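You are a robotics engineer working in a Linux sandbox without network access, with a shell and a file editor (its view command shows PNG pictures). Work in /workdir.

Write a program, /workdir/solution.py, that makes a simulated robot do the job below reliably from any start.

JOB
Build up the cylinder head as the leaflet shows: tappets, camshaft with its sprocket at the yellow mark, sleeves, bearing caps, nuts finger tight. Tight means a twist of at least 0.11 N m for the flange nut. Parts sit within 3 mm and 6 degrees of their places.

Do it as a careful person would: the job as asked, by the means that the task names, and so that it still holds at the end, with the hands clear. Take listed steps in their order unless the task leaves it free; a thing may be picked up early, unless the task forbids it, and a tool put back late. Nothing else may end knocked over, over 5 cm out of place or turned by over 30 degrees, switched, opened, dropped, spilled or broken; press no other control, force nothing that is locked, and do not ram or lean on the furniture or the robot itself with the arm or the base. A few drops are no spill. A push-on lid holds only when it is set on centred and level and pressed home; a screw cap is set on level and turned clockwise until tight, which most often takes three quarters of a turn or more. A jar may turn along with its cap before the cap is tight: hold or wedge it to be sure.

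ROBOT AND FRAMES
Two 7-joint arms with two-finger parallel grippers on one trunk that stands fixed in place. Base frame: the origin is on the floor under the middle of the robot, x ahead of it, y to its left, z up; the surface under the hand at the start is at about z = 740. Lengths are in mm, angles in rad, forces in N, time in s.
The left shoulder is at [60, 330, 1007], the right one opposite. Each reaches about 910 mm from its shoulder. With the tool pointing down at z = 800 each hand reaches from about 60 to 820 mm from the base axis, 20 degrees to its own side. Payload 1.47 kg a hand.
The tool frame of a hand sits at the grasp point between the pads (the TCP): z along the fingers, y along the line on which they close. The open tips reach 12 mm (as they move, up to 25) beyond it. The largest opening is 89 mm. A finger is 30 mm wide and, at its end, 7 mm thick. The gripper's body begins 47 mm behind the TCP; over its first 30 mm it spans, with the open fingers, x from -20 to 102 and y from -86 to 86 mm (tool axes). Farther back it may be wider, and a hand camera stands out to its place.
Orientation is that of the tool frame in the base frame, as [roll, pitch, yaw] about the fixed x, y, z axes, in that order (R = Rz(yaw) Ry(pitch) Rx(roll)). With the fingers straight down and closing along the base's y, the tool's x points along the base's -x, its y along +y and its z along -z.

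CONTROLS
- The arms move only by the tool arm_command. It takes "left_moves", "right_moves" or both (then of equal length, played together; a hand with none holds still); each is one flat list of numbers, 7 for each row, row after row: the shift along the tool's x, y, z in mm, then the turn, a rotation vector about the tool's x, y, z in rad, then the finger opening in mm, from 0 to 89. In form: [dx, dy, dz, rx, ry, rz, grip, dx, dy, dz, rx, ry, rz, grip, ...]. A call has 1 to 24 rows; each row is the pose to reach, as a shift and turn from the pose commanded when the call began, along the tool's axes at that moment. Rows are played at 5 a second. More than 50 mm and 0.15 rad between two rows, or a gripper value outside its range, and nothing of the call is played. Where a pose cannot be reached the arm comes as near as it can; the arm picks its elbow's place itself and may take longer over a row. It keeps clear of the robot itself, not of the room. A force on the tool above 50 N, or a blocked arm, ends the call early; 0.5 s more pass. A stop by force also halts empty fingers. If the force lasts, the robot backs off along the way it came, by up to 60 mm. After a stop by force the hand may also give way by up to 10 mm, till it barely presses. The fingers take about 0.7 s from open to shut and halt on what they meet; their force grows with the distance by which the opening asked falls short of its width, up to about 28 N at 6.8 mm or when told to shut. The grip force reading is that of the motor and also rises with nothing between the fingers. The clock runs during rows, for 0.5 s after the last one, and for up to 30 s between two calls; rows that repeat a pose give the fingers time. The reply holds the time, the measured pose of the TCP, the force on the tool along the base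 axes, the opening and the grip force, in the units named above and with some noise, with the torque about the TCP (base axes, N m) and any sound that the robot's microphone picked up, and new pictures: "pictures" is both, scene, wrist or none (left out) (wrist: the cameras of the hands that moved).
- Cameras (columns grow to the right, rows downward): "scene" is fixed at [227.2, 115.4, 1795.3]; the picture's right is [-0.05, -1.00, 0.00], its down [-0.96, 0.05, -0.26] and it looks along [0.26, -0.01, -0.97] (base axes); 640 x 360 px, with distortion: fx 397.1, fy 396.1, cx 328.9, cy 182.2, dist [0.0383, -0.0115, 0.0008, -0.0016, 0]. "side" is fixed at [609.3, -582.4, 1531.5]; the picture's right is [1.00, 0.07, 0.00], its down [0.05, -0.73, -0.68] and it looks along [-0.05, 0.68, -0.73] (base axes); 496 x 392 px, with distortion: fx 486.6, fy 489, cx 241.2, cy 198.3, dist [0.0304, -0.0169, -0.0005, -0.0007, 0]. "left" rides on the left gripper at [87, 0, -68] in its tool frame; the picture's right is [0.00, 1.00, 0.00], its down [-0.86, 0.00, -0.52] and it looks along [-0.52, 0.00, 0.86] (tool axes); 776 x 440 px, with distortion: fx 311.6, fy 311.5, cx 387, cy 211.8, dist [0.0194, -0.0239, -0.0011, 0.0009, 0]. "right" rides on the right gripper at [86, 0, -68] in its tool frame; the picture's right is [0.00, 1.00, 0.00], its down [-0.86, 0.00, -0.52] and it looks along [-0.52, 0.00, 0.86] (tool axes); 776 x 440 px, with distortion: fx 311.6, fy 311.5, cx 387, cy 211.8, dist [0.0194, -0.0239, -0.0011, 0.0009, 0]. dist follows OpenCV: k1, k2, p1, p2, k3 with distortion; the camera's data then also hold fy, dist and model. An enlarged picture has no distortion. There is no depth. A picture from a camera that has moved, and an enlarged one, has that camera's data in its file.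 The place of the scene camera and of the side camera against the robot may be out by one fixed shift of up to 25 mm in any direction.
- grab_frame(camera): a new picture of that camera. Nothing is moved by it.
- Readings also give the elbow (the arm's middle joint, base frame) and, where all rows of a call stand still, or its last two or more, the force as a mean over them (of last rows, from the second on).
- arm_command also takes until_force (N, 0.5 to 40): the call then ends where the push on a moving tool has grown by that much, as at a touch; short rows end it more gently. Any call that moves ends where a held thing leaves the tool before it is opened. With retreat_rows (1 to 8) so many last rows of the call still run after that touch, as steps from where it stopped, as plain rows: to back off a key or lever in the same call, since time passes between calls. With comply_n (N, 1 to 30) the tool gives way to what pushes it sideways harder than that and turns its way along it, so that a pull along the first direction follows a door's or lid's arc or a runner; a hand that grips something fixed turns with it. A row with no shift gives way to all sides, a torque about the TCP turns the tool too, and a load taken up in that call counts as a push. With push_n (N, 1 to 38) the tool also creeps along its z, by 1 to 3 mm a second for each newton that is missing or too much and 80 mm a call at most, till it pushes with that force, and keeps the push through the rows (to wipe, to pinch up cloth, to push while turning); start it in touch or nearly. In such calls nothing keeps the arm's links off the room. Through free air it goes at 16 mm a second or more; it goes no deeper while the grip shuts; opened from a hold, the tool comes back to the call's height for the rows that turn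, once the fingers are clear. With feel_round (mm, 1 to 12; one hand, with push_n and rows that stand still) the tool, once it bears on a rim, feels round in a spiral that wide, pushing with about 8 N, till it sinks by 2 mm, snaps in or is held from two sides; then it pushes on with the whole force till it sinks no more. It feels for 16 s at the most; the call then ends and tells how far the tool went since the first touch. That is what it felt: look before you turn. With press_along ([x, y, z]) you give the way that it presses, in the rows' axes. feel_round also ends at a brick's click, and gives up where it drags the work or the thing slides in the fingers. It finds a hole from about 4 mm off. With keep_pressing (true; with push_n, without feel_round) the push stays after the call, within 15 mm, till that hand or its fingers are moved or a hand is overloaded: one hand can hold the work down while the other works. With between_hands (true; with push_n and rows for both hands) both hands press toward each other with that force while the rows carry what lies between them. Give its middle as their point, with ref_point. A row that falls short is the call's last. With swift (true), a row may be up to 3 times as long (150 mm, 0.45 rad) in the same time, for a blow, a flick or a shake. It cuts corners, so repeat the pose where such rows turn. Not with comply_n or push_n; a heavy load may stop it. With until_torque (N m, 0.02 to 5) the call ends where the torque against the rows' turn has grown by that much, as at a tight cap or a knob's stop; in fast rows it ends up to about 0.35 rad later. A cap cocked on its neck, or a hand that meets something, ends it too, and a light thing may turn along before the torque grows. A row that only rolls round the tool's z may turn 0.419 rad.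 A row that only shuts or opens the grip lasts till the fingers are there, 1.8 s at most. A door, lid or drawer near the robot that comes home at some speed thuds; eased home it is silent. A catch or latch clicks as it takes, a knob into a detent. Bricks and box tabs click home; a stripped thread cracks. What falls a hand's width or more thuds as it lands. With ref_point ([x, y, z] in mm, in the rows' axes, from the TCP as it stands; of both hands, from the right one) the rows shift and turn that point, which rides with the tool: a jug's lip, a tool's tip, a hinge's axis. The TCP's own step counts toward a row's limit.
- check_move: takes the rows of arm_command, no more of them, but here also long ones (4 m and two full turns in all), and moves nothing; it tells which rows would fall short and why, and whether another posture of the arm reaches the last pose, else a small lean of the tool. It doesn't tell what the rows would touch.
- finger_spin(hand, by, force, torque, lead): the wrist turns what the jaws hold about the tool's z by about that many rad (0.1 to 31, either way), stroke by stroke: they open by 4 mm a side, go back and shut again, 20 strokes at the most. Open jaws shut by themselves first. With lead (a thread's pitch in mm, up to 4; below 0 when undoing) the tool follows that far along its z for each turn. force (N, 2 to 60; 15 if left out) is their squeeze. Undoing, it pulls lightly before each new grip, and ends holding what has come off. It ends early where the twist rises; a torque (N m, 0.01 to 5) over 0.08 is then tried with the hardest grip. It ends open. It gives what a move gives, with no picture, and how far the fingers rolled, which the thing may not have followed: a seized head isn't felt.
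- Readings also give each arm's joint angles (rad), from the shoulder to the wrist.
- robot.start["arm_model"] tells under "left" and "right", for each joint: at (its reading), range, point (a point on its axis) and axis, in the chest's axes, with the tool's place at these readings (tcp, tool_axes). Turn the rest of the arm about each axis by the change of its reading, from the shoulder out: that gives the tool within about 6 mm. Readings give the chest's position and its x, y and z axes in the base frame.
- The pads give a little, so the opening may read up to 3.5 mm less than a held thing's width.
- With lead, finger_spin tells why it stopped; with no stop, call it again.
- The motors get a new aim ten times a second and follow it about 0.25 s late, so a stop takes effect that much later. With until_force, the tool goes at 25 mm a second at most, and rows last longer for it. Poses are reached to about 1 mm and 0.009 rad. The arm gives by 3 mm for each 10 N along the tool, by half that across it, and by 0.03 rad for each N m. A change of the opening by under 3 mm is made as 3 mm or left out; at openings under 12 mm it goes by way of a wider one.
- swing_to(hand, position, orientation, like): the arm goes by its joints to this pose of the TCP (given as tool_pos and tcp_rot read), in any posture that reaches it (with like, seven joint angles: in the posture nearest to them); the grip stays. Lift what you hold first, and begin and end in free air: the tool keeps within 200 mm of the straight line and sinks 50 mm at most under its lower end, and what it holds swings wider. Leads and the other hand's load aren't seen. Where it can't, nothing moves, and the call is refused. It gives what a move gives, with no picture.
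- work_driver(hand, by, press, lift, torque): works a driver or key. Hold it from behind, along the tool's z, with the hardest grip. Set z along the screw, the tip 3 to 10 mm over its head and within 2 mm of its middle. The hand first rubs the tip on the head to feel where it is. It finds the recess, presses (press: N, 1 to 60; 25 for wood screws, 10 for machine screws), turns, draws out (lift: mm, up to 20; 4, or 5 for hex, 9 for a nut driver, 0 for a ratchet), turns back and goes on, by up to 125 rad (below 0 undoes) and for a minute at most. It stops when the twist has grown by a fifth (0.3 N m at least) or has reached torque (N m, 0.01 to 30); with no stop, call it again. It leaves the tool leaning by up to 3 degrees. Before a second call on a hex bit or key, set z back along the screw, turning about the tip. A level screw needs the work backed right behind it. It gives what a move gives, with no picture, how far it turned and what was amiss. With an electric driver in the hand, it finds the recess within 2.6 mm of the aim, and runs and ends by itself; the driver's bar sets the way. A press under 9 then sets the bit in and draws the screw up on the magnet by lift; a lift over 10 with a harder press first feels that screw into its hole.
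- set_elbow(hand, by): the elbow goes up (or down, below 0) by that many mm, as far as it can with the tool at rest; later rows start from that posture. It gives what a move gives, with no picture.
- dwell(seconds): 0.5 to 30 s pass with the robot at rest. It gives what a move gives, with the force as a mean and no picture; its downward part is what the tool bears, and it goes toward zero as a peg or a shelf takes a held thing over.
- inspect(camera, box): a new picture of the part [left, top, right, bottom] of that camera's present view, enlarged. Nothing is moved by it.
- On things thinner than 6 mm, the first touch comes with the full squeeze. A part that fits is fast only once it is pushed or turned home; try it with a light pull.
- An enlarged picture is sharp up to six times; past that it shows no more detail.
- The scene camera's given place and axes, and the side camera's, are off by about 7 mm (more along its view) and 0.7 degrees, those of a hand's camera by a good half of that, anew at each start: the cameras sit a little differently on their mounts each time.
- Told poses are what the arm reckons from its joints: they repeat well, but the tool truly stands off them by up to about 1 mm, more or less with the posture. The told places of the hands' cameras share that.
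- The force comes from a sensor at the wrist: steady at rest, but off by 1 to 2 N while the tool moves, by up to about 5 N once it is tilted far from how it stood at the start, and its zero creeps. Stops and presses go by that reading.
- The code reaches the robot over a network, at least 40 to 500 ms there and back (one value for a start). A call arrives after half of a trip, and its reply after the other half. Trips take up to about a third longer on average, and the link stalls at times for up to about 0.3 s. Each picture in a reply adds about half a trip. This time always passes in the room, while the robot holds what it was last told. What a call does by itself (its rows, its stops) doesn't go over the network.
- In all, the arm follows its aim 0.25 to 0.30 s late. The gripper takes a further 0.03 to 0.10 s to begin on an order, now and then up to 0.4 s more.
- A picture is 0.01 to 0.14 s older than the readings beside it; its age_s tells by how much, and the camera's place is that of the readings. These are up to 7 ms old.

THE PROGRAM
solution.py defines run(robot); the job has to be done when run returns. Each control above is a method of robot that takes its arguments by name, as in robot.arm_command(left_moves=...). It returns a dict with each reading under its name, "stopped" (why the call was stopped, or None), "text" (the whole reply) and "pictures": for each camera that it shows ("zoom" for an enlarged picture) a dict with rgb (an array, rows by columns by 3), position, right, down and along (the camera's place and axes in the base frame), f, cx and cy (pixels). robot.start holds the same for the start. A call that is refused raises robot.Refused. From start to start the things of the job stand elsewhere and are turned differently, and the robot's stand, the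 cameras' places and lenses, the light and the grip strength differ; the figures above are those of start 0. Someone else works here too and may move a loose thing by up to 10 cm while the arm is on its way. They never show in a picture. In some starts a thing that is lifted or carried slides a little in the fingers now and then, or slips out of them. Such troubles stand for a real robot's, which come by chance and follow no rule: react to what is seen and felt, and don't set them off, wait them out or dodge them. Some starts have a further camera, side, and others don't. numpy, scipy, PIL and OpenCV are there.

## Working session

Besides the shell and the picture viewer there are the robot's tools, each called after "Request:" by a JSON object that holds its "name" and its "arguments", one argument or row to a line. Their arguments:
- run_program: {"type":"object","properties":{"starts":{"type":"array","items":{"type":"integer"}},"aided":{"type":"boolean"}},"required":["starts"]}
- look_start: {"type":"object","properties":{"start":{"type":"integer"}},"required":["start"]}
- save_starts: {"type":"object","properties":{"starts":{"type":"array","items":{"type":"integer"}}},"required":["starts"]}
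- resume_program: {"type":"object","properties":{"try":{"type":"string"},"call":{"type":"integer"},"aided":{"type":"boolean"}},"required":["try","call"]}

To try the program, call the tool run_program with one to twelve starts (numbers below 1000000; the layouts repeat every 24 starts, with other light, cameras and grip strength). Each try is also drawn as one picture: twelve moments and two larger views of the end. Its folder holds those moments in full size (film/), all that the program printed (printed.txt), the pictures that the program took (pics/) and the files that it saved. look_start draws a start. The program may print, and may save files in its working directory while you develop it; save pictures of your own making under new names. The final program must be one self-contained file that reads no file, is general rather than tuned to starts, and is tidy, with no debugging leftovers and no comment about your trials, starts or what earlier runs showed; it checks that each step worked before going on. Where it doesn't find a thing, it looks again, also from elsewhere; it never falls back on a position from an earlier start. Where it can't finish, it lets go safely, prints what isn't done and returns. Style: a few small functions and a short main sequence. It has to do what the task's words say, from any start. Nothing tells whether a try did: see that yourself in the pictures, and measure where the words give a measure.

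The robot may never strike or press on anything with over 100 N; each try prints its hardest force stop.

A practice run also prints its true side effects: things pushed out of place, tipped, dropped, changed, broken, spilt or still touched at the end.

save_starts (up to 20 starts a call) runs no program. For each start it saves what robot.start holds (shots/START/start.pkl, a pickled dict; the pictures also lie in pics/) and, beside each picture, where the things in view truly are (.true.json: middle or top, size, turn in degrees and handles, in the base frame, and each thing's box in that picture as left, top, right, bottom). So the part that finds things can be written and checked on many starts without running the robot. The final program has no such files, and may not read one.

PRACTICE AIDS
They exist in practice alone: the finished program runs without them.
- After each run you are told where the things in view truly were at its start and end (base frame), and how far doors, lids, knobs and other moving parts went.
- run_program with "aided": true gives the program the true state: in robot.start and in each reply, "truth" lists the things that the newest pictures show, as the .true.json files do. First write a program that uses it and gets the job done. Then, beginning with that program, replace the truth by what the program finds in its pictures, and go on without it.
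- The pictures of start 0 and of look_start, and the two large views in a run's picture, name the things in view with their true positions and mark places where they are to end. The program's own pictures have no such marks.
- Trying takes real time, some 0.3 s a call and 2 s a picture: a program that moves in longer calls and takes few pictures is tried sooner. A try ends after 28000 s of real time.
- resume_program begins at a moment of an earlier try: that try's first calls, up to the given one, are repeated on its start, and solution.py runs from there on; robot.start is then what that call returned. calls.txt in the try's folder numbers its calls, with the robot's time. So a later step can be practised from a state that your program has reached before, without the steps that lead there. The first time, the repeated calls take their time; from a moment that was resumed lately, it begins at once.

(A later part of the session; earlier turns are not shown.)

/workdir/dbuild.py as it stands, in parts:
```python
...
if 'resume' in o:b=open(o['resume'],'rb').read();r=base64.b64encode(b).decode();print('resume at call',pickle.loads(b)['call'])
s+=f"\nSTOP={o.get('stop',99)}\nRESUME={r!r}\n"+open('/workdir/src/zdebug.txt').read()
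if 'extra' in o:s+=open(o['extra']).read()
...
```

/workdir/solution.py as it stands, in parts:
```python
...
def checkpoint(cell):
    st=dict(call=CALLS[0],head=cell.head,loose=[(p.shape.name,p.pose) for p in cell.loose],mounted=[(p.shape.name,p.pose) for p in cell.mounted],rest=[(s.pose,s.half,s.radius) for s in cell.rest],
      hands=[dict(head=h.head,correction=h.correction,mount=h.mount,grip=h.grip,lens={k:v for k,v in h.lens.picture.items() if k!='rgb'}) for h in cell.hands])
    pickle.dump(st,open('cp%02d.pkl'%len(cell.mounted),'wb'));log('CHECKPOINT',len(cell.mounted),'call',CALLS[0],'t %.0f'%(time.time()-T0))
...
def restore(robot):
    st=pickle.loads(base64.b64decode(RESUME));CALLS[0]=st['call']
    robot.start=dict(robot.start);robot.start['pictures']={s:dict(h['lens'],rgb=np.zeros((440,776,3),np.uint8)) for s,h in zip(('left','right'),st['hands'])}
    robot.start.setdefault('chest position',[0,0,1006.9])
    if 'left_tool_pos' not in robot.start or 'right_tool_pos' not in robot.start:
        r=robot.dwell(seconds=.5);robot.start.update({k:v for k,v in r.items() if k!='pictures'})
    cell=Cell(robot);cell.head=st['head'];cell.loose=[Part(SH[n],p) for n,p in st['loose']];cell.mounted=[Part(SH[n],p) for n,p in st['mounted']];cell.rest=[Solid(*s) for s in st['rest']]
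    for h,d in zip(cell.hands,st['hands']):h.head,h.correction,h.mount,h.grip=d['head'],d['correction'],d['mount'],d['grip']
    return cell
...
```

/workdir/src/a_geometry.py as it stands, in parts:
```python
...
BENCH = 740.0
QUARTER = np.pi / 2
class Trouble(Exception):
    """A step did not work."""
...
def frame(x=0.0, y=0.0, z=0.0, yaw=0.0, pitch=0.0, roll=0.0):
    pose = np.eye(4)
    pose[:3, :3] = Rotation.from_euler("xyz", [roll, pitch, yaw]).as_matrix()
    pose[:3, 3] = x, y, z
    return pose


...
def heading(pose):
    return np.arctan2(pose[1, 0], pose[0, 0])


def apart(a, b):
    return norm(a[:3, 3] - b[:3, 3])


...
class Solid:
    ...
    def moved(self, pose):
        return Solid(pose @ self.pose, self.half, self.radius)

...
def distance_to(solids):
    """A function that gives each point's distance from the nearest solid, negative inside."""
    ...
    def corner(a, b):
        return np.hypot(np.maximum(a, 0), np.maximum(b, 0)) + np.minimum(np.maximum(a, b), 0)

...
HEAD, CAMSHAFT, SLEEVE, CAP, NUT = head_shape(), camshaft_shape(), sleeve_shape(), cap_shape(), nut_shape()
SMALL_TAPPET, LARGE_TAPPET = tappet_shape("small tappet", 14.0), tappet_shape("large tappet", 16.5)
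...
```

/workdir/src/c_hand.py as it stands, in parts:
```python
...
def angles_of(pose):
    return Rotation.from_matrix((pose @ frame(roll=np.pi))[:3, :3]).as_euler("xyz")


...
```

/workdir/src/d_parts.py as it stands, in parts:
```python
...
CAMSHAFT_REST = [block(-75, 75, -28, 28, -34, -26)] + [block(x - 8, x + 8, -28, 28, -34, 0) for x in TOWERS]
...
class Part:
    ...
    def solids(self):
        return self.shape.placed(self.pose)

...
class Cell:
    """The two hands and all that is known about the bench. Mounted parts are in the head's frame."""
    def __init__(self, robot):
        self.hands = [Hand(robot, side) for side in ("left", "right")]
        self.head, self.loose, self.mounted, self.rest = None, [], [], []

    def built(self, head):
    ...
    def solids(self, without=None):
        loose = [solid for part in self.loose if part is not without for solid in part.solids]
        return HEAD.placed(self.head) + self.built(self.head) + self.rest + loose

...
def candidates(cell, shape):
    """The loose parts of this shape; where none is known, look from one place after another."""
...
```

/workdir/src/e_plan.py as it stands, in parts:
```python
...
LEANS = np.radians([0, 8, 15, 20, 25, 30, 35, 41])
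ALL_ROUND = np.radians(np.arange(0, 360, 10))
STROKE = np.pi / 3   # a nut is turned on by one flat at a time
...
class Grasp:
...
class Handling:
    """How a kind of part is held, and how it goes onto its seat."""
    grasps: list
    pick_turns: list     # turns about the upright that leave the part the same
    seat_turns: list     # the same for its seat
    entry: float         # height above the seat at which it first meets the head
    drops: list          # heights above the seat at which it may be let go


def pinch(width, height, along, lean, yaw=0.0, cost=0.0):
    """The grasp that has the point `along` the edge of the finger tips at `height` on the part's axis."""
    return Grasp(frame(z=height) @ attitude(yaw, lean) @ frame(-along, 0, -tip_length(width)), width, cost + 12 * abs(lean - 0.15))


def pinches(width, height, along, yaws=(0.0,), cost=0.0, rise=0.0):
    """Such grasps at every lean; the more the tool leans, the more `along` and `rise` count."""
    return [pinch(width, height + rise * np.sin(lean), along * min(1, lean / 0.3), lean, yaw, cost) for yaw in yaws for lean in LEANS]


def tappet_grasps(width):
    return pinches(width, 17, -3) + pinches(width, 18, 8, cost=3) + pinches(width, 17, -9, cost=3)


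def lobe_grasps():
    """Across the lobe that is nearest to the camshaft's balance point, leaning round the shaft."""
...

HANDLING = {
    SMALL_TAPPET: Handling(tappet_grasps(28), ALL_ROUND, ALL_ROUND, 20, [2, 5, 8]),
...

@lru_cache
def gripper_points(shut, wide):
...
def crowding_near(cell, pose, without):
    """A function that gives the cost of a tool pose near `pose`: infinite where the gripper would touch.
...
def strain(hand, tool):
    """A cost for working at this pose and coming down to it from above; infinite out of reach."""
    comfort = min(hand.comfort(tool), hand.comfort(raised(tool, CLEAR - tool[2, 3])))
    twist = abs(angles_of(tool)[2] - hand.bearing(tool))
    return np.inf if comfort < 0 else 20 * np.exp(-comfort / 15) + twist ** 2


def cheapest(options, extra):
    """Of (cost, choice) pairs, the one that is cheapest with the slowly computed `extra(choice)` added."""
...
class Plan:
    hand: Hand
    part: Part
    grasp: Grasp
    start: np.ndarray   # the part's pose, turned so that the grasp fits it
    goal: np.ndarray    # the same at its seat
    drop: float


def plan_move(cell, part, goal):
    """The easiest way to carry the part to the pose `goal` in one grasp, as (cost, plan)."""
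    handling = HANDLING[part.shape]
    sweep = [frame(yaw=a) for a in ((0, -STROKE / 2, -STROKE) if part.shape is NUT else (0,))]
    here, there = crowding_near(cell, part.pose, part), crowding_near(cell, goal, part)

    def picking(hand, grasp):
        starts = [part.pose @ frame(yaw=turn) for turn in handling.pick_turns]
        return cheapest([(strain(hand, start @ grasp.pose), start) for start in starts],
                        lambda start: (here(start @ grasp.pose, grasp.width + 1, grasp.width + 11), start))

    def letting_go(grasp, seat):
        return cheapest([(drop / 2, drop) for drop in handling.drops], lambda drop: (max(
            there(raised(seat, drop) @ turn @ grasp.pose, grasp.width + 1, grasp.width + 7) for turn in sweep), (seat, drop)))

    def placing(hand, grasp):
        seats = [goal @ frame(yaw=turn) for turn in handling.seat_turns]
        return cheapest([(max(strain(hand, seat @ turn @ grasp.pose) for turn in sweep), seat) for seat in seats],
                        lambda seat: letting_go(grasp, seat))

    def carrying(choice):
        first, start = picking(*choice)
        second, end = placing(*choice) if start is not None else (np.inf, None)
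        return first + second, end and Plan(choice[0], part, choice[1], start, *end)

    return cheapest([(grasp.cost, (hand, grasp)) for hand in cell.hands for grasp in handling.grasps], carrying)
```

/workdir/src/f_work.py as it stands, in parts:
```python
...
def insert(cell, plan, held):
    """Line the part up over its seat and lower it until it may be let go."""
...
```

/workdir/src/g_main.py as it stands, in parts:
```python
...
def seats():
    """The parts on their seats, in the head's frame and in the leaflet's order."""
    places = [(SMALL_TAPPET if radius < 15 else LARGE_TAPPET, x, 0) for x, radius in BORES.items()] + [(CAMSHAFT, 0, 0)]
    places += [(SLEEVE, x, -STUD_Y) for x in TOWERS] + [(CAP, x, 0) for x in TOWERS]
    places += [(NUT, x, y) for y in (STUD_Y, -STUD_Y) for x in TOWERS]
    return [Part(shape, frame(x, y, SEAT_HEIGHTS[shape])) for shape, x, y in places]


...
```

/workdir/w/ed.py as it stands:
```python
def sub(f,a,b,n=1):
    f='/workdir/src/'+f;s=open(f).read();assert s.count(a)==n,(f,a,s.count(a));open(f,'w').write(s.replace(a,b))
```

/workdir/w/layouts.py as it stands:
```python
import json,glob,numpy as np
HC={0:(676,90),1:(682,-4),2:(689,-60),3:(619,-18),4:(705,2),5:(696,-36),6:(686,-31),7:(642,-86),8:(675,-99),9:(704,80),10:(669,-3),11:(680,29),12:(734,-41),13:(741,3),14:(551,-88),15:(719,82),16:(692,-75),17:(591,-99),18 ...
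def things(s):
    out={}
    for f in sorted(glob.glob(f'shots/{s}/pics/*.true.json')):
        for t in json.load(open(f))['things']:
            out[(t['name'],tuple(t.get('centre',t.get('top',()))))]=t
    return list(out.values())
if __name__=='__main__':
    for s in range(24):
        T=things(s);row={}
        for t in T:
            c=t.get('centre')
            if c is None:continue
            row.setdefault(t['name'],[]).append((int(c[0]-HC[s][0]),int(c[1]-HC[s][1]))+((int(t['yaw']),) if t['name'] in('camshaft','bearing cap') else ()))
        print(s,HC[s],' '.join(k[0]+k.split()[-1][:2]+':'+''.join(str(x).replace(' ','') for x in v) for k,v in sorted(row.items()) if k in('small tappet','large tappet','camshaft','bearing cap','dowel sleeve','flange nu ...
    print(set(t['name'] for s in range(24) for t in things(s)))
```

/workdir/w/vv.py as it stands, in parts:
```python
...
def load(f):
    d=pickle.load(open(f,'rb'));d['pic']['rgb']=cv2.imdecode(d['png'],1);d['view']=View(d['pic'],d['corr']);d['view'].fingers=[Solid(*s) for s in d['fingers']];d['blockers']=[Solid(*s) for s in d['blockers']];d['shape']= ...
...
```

Request:
{"name": "resume_program", "arguments": {
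  "try": "017_start0",
  "call": 268,
  "aided": true
}}

```text
start 0: the program ran to its end; ended at 710 s after 105 calls; force stops 0; side effects: none; picture: runs/022_start0/film.png
truly, at the start (base frame, mm): small tappet middle [468.0, 260.0, 754.0], turned 34.0 degrees; large tappet middle [439.0, 50.0, 754.0], turned 5.0 degrees; large tappet middle [467.0, -10.0, 754.0], turned -71.0 degrees; small tappet middle [419.0, 204.0, 754.0], turned -128.0 degrees; small tappet middle [472.0, 105.0, 754.0], turned -176.0 degrees; large tappet middle [500.0, -145.0, 754.0], turned -95.0 degrees; camshaft middle [544.0, 51.0, 774.0], turned -87.0 degrees; dowel sleeve middle [457.0, 325.0, 748.0], turned -48.0 degrees; bearing cap middle [615.0, 351.0, 750.0], turned -121.0 degrees; dowel sleeve middle [555.0, 277.0, 748.0], turned 46.0 degrees; bearing cap middle [747.0, 364.0, 750.0], turned 74.0 degrees; flange nut middle [615.0, -173.0, 746.0], turned 3.0 degrees; flange nut middle [611.0, -133.0, 746.0], turned -50.0 degrees; flange nut middle [670.0, -209.0, 746.0], turned -29.0 degrees; flange nut middle [590.0, -211.0, 746.0], turned 65.0 degrees; camshaft rest middle [542.0, 67.0, 757.0], turned -87.0 degrees
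truly, at the end (base frame, mm): small tappet middle [674.0, 208.0, 815.0], turned 49.0 degrees; large tappet middle [675.0, 171.0, 815.0], turned -24.0 degrees; large tappet middle [677.0, 109.0, 815.0], turned -116.0 degrees; small tappet middle [680.0, 9.0, 815.0], turned -170.0 degrees; small tappet middle [678.0, 70.0, 815.0], turned 119.0 degrees; large tappet middle [681.0, -29.0, 815.0], turned -167.0 degrees; camshaft middle [678.0, 75.0, 849.0], turned -88.0 degrees; bearing cap middle [675.0, 140.0, 860.0], turned -88.0 degrees; bearing cap middle [678.0, 40.0, 861.0], turned -89.0 degrees; flange nut middle [615.0, -173.0, 746.0], turned 3.0 degrees; flange nut middle [702.0, 140.0, 877.0], turned -25.0 degrees; flange nut middle [670.0, -209.0, 746.0], turned -29.0 degrees; flange nut middle [590.0, -211.0, 746.0], turned 65.0 degrees; camshaft rest middle [542.0, 67.0, 757.0], turned -87.0 degrees; leaflet middle [888.0, 5.0, 873.0], turned -97.0 degrees; plug boot middle [452.0, -327.0, 749.0], turned -178.0 degrees
```

```bash
cd /workdir && grep -v "  play\|STOCK" runs/022_start0/log.txt | cut -c1-330 | awk 'NR<11||NR%5==0||NR>42'
```

```text
[270] PICK nut left at [ 609.76 -132.95] [ -0. -15. -20.] -> [-50.  26.] [ -0. -15.  12.] drop 0 comfort 50 66 t 9
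[274]   fit pick nut d [-0.13  0.06  0.    0.    0.    0.08] score 0.92
[281]   fit see_held nut d [ 0.54 -0.6   0.02 -0.02 -0.5   0.02] score 0.66
[281]   fit see_held nut d [-0.23 -0.57  0.81 -0.01 -1.22  0.02] score 0.74
[281]   fit see_held nut d [ 0.03 -0.05 -0.02 -0.01  0.01  0.  ] score 0.73
[282]   fit see_head head d [-0.01  0.09  0.17  0.    0.01  0.03] score 0.74
[285] truth [([702.0, 140.0, 884.0], -18.0, 0, [878.0, 890.0])]
[286] turn 0 [701.75 140.87 878.47] [701.24 141.17 878.84] a -59.8 tw 0.02 [-0.2 -0.4  3.2] 12.7 False
[288] turn 1 [701.54 141.38 878.38] [701.22 141.13 878.63] a -60.0 tw 0.01 [-1.9  1.1  3.7] 12.7 False
[290] turn 2 [701.31 141.51 878.28] [701.03 141.24 878.42] a -60.0 tw 0.05 [-3.1 -0.3  4.5] 12.7 False
[300] turn 7 [701.41 141.32 877.78] [701.   141.34 877.38] a -60.1 tw 0.04 [2.2 0.3 0. ] 12.7 False
[310] turn 12 [701.59 141.04 876.28] [701.32 141.35 876.34] a -60.0 tw 0.04 [ 2.2 -0.3  0.2] 12.7 False
[320] turn 17 [701.14 141.27 875.48] [701.16 141.74 875.29] a -60.1 tw -0.01 [-1.4  2.   0.2] 12.7 False
[330] turn 22 [701.41 141.2  874.88] [701.25 142.   874.25] a -60.0 tw 0.04 [-1.9  0.7  0.1] 12.7 False
[340] turn 27 [702.01 140.69 873.97] [701.25 142.29 873.21] a -60.0 tw 0.00 [ 1.  -1.   0.6] 12.7 False
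[350] turn 32 [702.08 140.57 873.28] [701.39 142.07 872.17] a -60.4 tw 0.04 [2.4 0.2 0.5] 12.7 False
[356] turn 35 [701.97 140.52 872.68] [701.38 142.23 871.54] a -59.7 tw 0.07 [0.  0.6 0.4] 13.2 True
[356] end nut [701.97 140.52 872.68] a -59.7 F [0.  0.6 0.4] T 0.07 tw 0.07 gap 13.2 21.1 stopped in row 8 (left hand): the torque grew by the amount asked; the commanded pose is now the measured one []
[357] still nut [701.97 140.52 872.68] a -59.6 F [-0.4  0.6  0.3] T 0.1 tw 0.10 gap 13.2 21.2  []
[358] truth [([702.0, 140.0, 877.0], -15.0, 0, [871.0, 882.0])]
[359] more nut [701.91 140.46 872.78] a -61.5 F [-0.8  0.   0.4] T 0.2 tw 0.20 gap 13.7 21.7  []
[360] more nut [701.86 140.4  872.68] a -63.3 F [-1.2 -0.1 -0.1] T 0.11 tw 0.11 gap 13.7 22.0  []
[361] more nut [701.82 140.39 872.67] a -65.5 F [-0.5 -0.4  0.4] T 0.18 tw 0.18 gap 13.7 21.7  []
[362] more nut [701.86 140.41 872.67] a -67.2 F [-0.9  0.1  0.4] T 0.17 tw 0.17 gap 13.7 21.5  []
[363] more nut [701.86 140.41 872.67] a -69.2 F [-0.6 -0.1  0.3] T 0.22 tw 0.22 gap 13.7 21.4  []
[364] more nut [701.79 140.42 872.67] a -71.3 F [-1.5 -0.1  0.3] T 0.2 tw 0.20 gap 13.7 21.7  []
[365] more nut [701.92 140.37 872.68] a -73.5 F [-2.1  0.1  0.1] T 0.19 tw 0.18 gap 13.9 21.6  []
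[366] more nut [701.89 140.69 872.58] a -75.2 F [-1.2  0.2  0.3] T 0.2 tw 0.20 gap 13.9 22.7  []
[367] more nut [702.01 140.55 872.58] a -77.4 F [-1.3  0.1  0. ] T 0.21 tw 0.21 gap 13.9 22.9  []
[368] more nut [701.89 140.57 872.58] a -79.1 F [-1.7  0.3  0. ] T 0.16 tw 0.15 gap 14.4 23.7  []
[369] more nut [701.94 140.52 872.67] a -81.3 F [-1.2  0.   0.2] T 0.19 tw 0.19 gap 14.4 24.1  []
[370] more nut [701.96 140.42 872.67] a -83.1 F [-0.7  0.3 -0.1] T 0.15 tw 0.15 gap 14.4 24.6  []
[371] truth [([702.0, 140.0, 877.0], -25.0, 0, [871.0, 882.0])]
[372] open nut [701.97 140.42 872.67] a -83.7 F [-0.3  0.3  0.2] T 0.02 tw 0.02 gap 21.6 0.0  []
[373] truth [([702.0, 140.0, 877.0], -25.0, 0, [871.0, 882.0])]
```

```bash
cd /workdir
python3 - <<'E'
exec(open('w/ed.py').read())
f='e_plan.py'
sub(f,'''    drops: list          # heights above the seat at which it may be let go
''','''    drops: list          # heights above the seat at which it may be let go
    presses: list        # ways to set the finger tips on its top
    push: float = 0.0    # the force with which it is always pressed home
''')
s=open('src/e_plan.py').read()
a=s.index('HANDLING = {');b=s.index('@lru_cache')
s=s[:a]+'''def presses(width, height):
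    """With the flat of the finger tips where the tool stands nearly upright, else with their lowest corner."""
    return [pinch(width, height, along, lean) for lean in LEANS for along in ((7, -7) if lean < 0.2 else (-13,))]


HANDLING = {
    SMALL_TAPPET: Handling(tappet_grasps(28), ALL_ROUND, ALL_ROUND, 20, [2, 5, 8], presses(0, 28)),
    LARGE_TAPPET: Handling(tappet_grasps(33), ALL_ROUND, ALL_ROUND, 20, [2, 5, 8], presses(0, 28)),
    CAMSHAFT: Handling(lobe_grasps(), [0], [0], 16, [0], []),
    SLEEVE: Handling(pinches(12, 7, -8), ALL_ROUND, ALL_ROUND, 35, [8, 12, 16, 20], presses(9, 16), 40.0),
    CAP: Handling(pinches(19.7, 13, 0, (QUARTER, -QUARTER)) + pinches(71.7, 8, -4, (0, np.pi), 15),
                  [0], [0], 30, [0, 2, 4, 6], presses(0, 20), 20.0),
    NUT: Handling(pinches(13, 5, -10, rise=4), np.arange(6) * STROKE, ALL_ROUND, 8, [0], []),
}
SEAT_HEIGHTS = {SMALL_TAPPET: 61, LARGE_TAPPET: 61, CAMSHAFT: 110, SLEEVE: 104.5, CAP: 111, NUT: 131}


'''+s[b:]
s=s.replace('''    goal: np.ndarray    # the same at its seat
    drop: float
''','''    goal: np.ndarray    # the same where it is to go
    drop: float

    @property
    def on_bench(self):
        return self.goal[2, 3] < BENCH + 40
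''')
s=s.replace('''    sweep = [frame(yaw=a) for a in ((0, -STROKE / 2, -STROKE) if part.shape is NUT else (0,))]
''','''    on_bench = goal[2, 3] < BENCH + 40
    drops = [0] if on_bench else handling.drops
    sweep = [frame(yaw=a) for a in (np.linspace(0, -STROKE, 4) if part.shape is NUT and not on_bench else (0,))]
''').replace('for drop in handling.drops]','for drop in drops]')
s+='''

def plan_stopover(cell, part, goal):
    """The easiest first leg by way of a free place on the bench, where the part can be taken anew, as (cost, plan)."""
    room = distance_to(cell.solids(part))
    places = [place for place in cell.free_places if room(place[None] + [0, 0, 10])[0] > 50]
    places.sort(key=lambda place: max(norm(place - hand.shoulder) for hand in cell.hands))
    stops = [frame(*place, heading(goal) + turn) for place in places[:2] for turn in ((0, -1, 1) if part.shape is CAP else (0,))]

    def first_leg(stop):
        return plan_move(cell, part, stop)

    return cheapest([(plan_move(cell, Part(part.shape, stop), goal)[0], stop) for stop in stops], first_leg)


def choose(cell, seat):
    """The next move that brings a part to this seat or nearer to it."""
    goal, parts = cell.head @ seat.pose, candidates(cell, seat.shape)
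    cost, plan = cheapest([(apart(part.pose, goal) / 50, part) for part in parts], lambda part: plan_move(cell, part, goal))
    if cost > 60 and seat.shape is not CAMSHAFT:
        plan = cheapest([(cost, None)] + [(15, part) for part in parts],
                        lambda part: plan_stopover(cell, part, goal) if part else (0, plan))[1]
    if not plan:
        raise Trouble(f"no {seat.shape.name} can be brought to its seat")
    return plan


def plan_press(cell, hand, seat):
    """The easiest way to set the finger tips on the seated part, as a grasp in the head's frame."""
    crowding = crowding_near(cell, cell.head @ seat.pose, None)
    grasps = [Grasp(seat.pose @ frame(yaw=turn) @ press.pose, press.width, press.cost)
              for press in HANDLING[seat.shape].presses for turn in ALL_ROUND]
    return cheapest([(grasp.cost + strain(hand, cell.head @ grasp.pose), grasp) for grasp in grasps],
                    lambda grasp: (crowding(cell.head @ grasp.pose, grasp.width * 1.5, grasp.width * 2), grasp))[1]
'''
open('src/e_plan.py','w').write(s)
sub('d_parts.py','''        self.head, self.loose, self.mounted, self.rest = None, [], [], []
''','''        self.head, self.loose, self.mounted, self.rest, self.free_places = None, [], [], [], []
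''')
sub('zdebug.txt',"st=dict(call=CALLS[0],","st=dict(call=CALLS[0],free=cell.free_places,")
sub('zdebug.txt',"cell.head=st['head'];","cell.head=st['head'];cell.free_places=st.get('free',[]);")
E
cat > w/plan1.py <<'E'
import sys,time,pickle,glob;sys.path.insert(0,'w')
for f in sorted(glob.glob('src/[a-z]_*.py')):exec(open(f).read())
import layouts
np.set_printoptions(precision=1,suppress=True,linewidth=170)
NAME={'small tappet':SMALL_TAPPET,'large tappet':LARGE_TAPPET,'dowel sleeve':SLEEVE,'bearing cap':CAP,'flange nut':NUT,'camshaft':CAMSHAFT}
class R:pass
def make(s):
    r=R();r.start=pickle.load(open(f'shots/{s}/start.pkl','rb'));c=Cell(r)
    for t in layouts.things(s):
        if t['name'] in NAME:
            p=frame(*t['centre'][:2],BENCH,np.radians(t['yaw']))
            if t['name']=='camshaft':p=p@frame(-15.5,0,34);c.rest=[x.moved(p) for x in CAMSHAFT_REST];yaw=t['yaw']
            if t['name']=='flange nut':p=p@frame(yaw=np.pi/6)
            c.loose.append(Part(NAME[t['name']],p))
    c.head=frame(*layouts.HC[s],BENCH,np.radians(-90+(yaw+90)*.6));return c
def survey(*a):pass
if __name__=='__main__':
  for s in map(int,sys.argv[1:]):
    c=make(s);row=[];t=time.time()
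    for seat in seats():
        for leg in range(3):
            try:pl=choose(c,seat)
            except Trouble as e:
                row.append(seat.shape.name[:3]+':NONE('+str(e)[-8:]+')');ps=[p for p in c.loose if p.shape is seat.shape]
                if ps:c.loose.remove(ps[0])
                break
            cost=plan_move(c,pl.part,pl.goal if pl.on_bench else c.head@seat.pose)[0]
            a,b=[np.degrees(angles_of(x@pl.grasp.pose)) for x in(pl.start,pl.goal)];c.loose.remove(pl.part)
            if seat.shape is not CAMSHAFT:c.free_places.append(pl.start[:3,3])
            row.append(f"{'*'*int(pl.on_bench)}{seat.shape.name[:2]}:{pl.hand.side[0]}{max(abs(a[:2])):.0f}d{pl.drop}c{cost:.0f}")
            if not pl.on_bench:
                if HANDLING[seat.shape].push:
                    g=plan_press(c,pl.hand,seat);row[-1]+='P'+('NONE' if g is None else '%.0f'%np.degrees(angles_of(g.pose)[1]))
                break
            c.loose.append(Part(seat.shape,pl.goal))
        c.mounted.append(seat)
    print(s,' '.join(row),'t%.0f'%(time.time()-t),flush=True)
E
export OMP_NUM_THREADS=1 OPENBLAS_NUM_THREADS=1; (timeout 570 python3 w/plan1.py 22 12 17 9 0 2 4 6 8 10 14 16 > w/o1.txt 2>&1 & timeout 570 python3 w/plan1.py 21 13 20 15 1 3 5 7 11 18 19 23 > w/o2.txt 2>&1; wait); cat w/o1.txt w/o2.txt
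```

```text
22 sm:l20d8c12 la:l41d8c28 la:r20d8c33 sma:NONE(no plan) sm:r20d8c19 la:r25d8c14 ca:r20d0c33 sl:l20d8c20P-20 sl:r20d8c19P-20 be:l20d4c20P-30 be:l30d6c41P-35 nu:r35d0c68 nu:r30d0c17 nu:r30d0c17 nu:r20d0c33 t29
12 sm:l15d8c10 la:l35d8c24 la:r15d8c21 sm:r15d8c26 sm:r15d8c13 la:r8d5c10 ca:r15d0c13 sl:l15d8c17P-20 sl:l25d8c22P-25 be:l30d6c21P-25 be:r25d6c28P-15 nu:r30d0c18 nu:r20d0c16 nu:r20d0c22 nut:NONE(no plan) t31
17 sm:r0d5c7 la:l0d5c7 la:l8d5c9 sm:r0d5c11 sm:r0d5c10 la:r0d5c9 ca:r0d0c8 sl:r8d8c16P-8 sl:r8d12c16P-8 be:r8d4c6P-8 be:l15d0c56P-15 nu:r0d0c38 nu:r15d0c14 nu:r15d0c12 nu:r15d0c17 t51
9 sm:l0d5c7 la:l0d5c9 la:l8d5c11 sm:l15d5c15 sm:r15d8c16 la:r20d8c12 ca:l15d0c11 sl:l0d8c16P-8 sl:l8d12c20P-8 be:l8d4c9P-8 be:l15d6c14P-15 nu:r41d0c110 nu:r20d0c26 nu:r30d0c18 nu:r25d0c39 t38
0 sm:l0d5c8 la:l0d5c9 la:l0d5c9 sm:l0d5c11 sm:r15d8c13 la:l15d8c10 ca:l8d0c7 sl:l0d8c15P-8 sl:l8d12c21P-8 be:l0d4c6P-8 be:l20d0c44P-15 nu:l15d0c11 nu:r25d0c15 nu:r20d0c27 nu:r15d0c13 t48
2 sm:l8d5c9 la:l25d8c17 la:r15d5c14 sm:r8d5c11 sm:r0d5c8 la:r0d5c9 ca:r8d0c7 sl:r15d8c16P-8 sl:r8d12c16P-8 be:l15d4c9P-20 be:r20d6c15P-15 nu:r15d0c20 nu:r8d0c13 nu:r15d0c14 nu:r0d0c13 t48
4 sm:l8d5c8 la:l8d5c11 la:l15d5c17 sm:l25d8c18 sm:r15d8c14 la:r8d5c12 ca:r8d0c14 sl:r15d8c17P-20 sl:r20d8c20P-8 be:l15d4c18P-15 be:l20d6c18P-25 nu:l25d0c17 nu:r25d0c32 nu:r20d0c16 nu:r15d0c26 t43
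6 sm:l8d5c9 la:l8d5c11 la:r25d8c15 sm:r8d5c14 sm:r0d5c10 la:r0d5c9 ca:r8d0c7 sl:r15d8c17P-8 sl:r15d12c19P-8 be:l8d4c7P-15 be:l15d6c28P-25 nu:r25d0c15 nu:r8d0c16 nu:r8d0c15 nu:r41d0c87 t46
8 sm:l8d5c8 la:l15d5c13 la:r0d5c12 sm:r0d5c9 sm:r0d5c9 la:r0d5c10 ca:r0d0c8 sl:r8d8c15P-8 sl:r15d12c18P-8 be:l20d0c29P-20 be:l35d0c46P-30 nu:r15d0c14 nu:r0d0c13 nu:r0d0c12 nu:r0d0c10 t53
10 sm:l0d5c7 la:l0d5c9 la:l8d5c13 sm:r8d5c11 sm:r8d5c8 la:r0d5c9 ca:r8d0c8 sl:r15d8c17P-8 sl:l15d12c21P-8 be:l15d4c7P-8 be:l20d0c30P-20 nu:r20d0c43 nu:r15d0c13 nu:r15d0c12 nu:r15d0c32 t47
14 sm:r0d5c7 la:l0d5c8 la:l0d5c7 sm:r0d5c10 sm:r0d5c8 la:l15d8c10 ca:l8d0c6 sl:r8d8c16P-8 sl:r0d16c17P-8 be:r8d4c6P-8 be:l8d6c9P-15 nu:r15d0c14 nu:r20d0c25 nu:r0d0c14 nu:r0d0c12 t58
16 sm:l8d5c9 la:l25d8c16 la:r8d5c14 sm:r0d5c12 sm:r8d5c7 la:r0d5c9 ca:r8d0c8 sl:l15d8c17P-8 sl:r15d12c18P-8 be:l15d4c9P-20 be:l35d0c60P-30 nu:r35d0c45 nu:r20d0c16 nu:r8d0c13 nu:r41d0c84 t42
21 sm:l15d8c10 la:l35d8c22 la:r20d8c29 sm:l30d8c28 sm:r15d8c16 la:r20d8c13 ca:l15d0c28 sl:l15d8c17P-8 sl:r20d8c19P-20 be:l30d0c43P-20 bea:NONE(no plan) nu:r35d0c33 nu:r25d0c35 nu:r25d0c42 nu:r20d0c15 t33
13 sm:l15d8c9 la:l35d8c22 la:r20d8c25 sm:l30d8c30 sm:r15d8c15 la:r20d8c13 ca:r15d0c22 sl:l15d8c18P-8 sl:l25d8c21P-25 be:l15d4c13P-25 be:l20d6c35P-30 nu:r35d0c20 nu:r30d0c41 nu:l20d0c14 nut:NONE(no plan) t31
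20 sm:r0d5c8 la:l0d5c8 la:l0d5c7 sm:r0d5c9 sm:r0d5c8 la:l8d5c5 ca:l0d0c5 sl:r8d8c17P-8 sl:r0d16c18P-8 be:r8d0c25P-8 be:r8d6c10P-8 nu:l15d0c16 nu:r0d0c12 nu:l0d0c9 nu:l20d0c15 t56
15 sm:l8d5c9 la:l8d5c14 la:l15d5c18 sm:l25d8c17 sm:r15d8c15 la:r20d8c12 ca:l8d0c11 sl:l0d8c17P-8 sl:r20d8c19P-20 be:l0d4c25P-15 be:l8d6c15P-20 nu:r41d0c79 nu:r35d0c69 nu:l15d0c12 nu:r15d0c37 t38
1 sm:l0d5c8 la:l8d5c9 la:l15d5c13 sm:r8d5c14 sm:r8d5c8 la:r0d5c10 ca:r8d0c8 sl:r15d8c16P-8 sl:l15d12c20P-8 be:l8d0c25P-8 be:l25d0c32P-20 nu:r20d0c23 nu:r25d0c20 nu:r15d0c17 nu:r0d0c11 t45
3 sm:l0d5c8 la:l0d5c8 la:l0d5c8 sm:r0d5c8 sm:r8d5c7 la:l15d8c10 ca:r0d0c6 sl:r15d8c16P-8 sl:r15d12c19P-8 be:l0d4c6P-8 be:l0d6c31P-15 nu:r15d0c11 nu:r41d0c50 nu:r0d0c27 nu:r0d0c13 t54
5 sm:l8d5c7 la:l8d5c14 la:r25d8c16 sm:r8d5c15 sm:r8d5c8 la:r0d5c10 ca:r8d0c8 sl:r15d8c17P-8 sl:r20d8c20P-8 be:l20d0c32P-15 be:l20d6c24P-25 nu:r35d0c62 nu:r8d0c15 nu:r15d0c13 nu:r8d0c15 t43
7 sm:l0d5c7 la:l8d5c9 la:r0d5c11 sm:r0d5c9 sm:r0d5c7 la:r0d5c8 ca:r0d0c7 sl:r0d8c16P-8 sl:l15d12c21P-20 be:l15d0c45P-15 be:l20d6c18P-25 nu:r35d0c75 nu:r0d0c11 nu:r0d0c25 nu:r0d0c10 t48
11 sm:l0d5c8 la:l0d5c10 la:l8d5c11 sm:l15d5c14 sm:r15d5c10 la:r0d5c9 ca:l8d0c9 sl:l0d8c15P-8 sl:l8d12c21P-8 be:l8d0c25P-8 be:l15d6c10P-15 nu:l15d0c12 nu:r8d0c17 nu:l25d0c18 nu:r8d0c12 t49
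18 sm:l8d5c8 la:l8d5c11 la:r8d5c12 sm:r0d5c9 sm:r0d5c8 la:r0d5c9 ca:r8d0c9 sl:r15d8c16P-8 sl:r8d12c16P-8 be:l8d4c8P-15 be:l20d6c24P-25 nu:r8d0c16 nu:r0d0c13 nu:r0d0c11 nu:r0d0c10 t50
19 sm:r8d5c7 la:r0d5c11 la:r0d5c11 sm:r0d5c9 sm:r0d5c9 la:r0d5c11 ca:r0d0c7 sl:r0d8c14P-8 sl:r8d12c17P-8 be:r25d4c17P-8 be:l25d6c22P-30 nu:r41d0c92 nu:r35d0c72 nu:r0d0c12 nu:r0d0c12 t49
23 sm:l8d5c8 la:l8d5c12 la:r0d5c11 sm:r0d5c8 sm:r0d5c8 la:r0d5c10 ca:r0d0c7 sl:r0d8c17P-8 sl:r8d12c16P-8 be:r25d4c20P-8 be:r20d6c18P-15 nu:r35d0c60 nu:r8d0c12 nu:r0d0c12 nu:r0d0c10 t51
```

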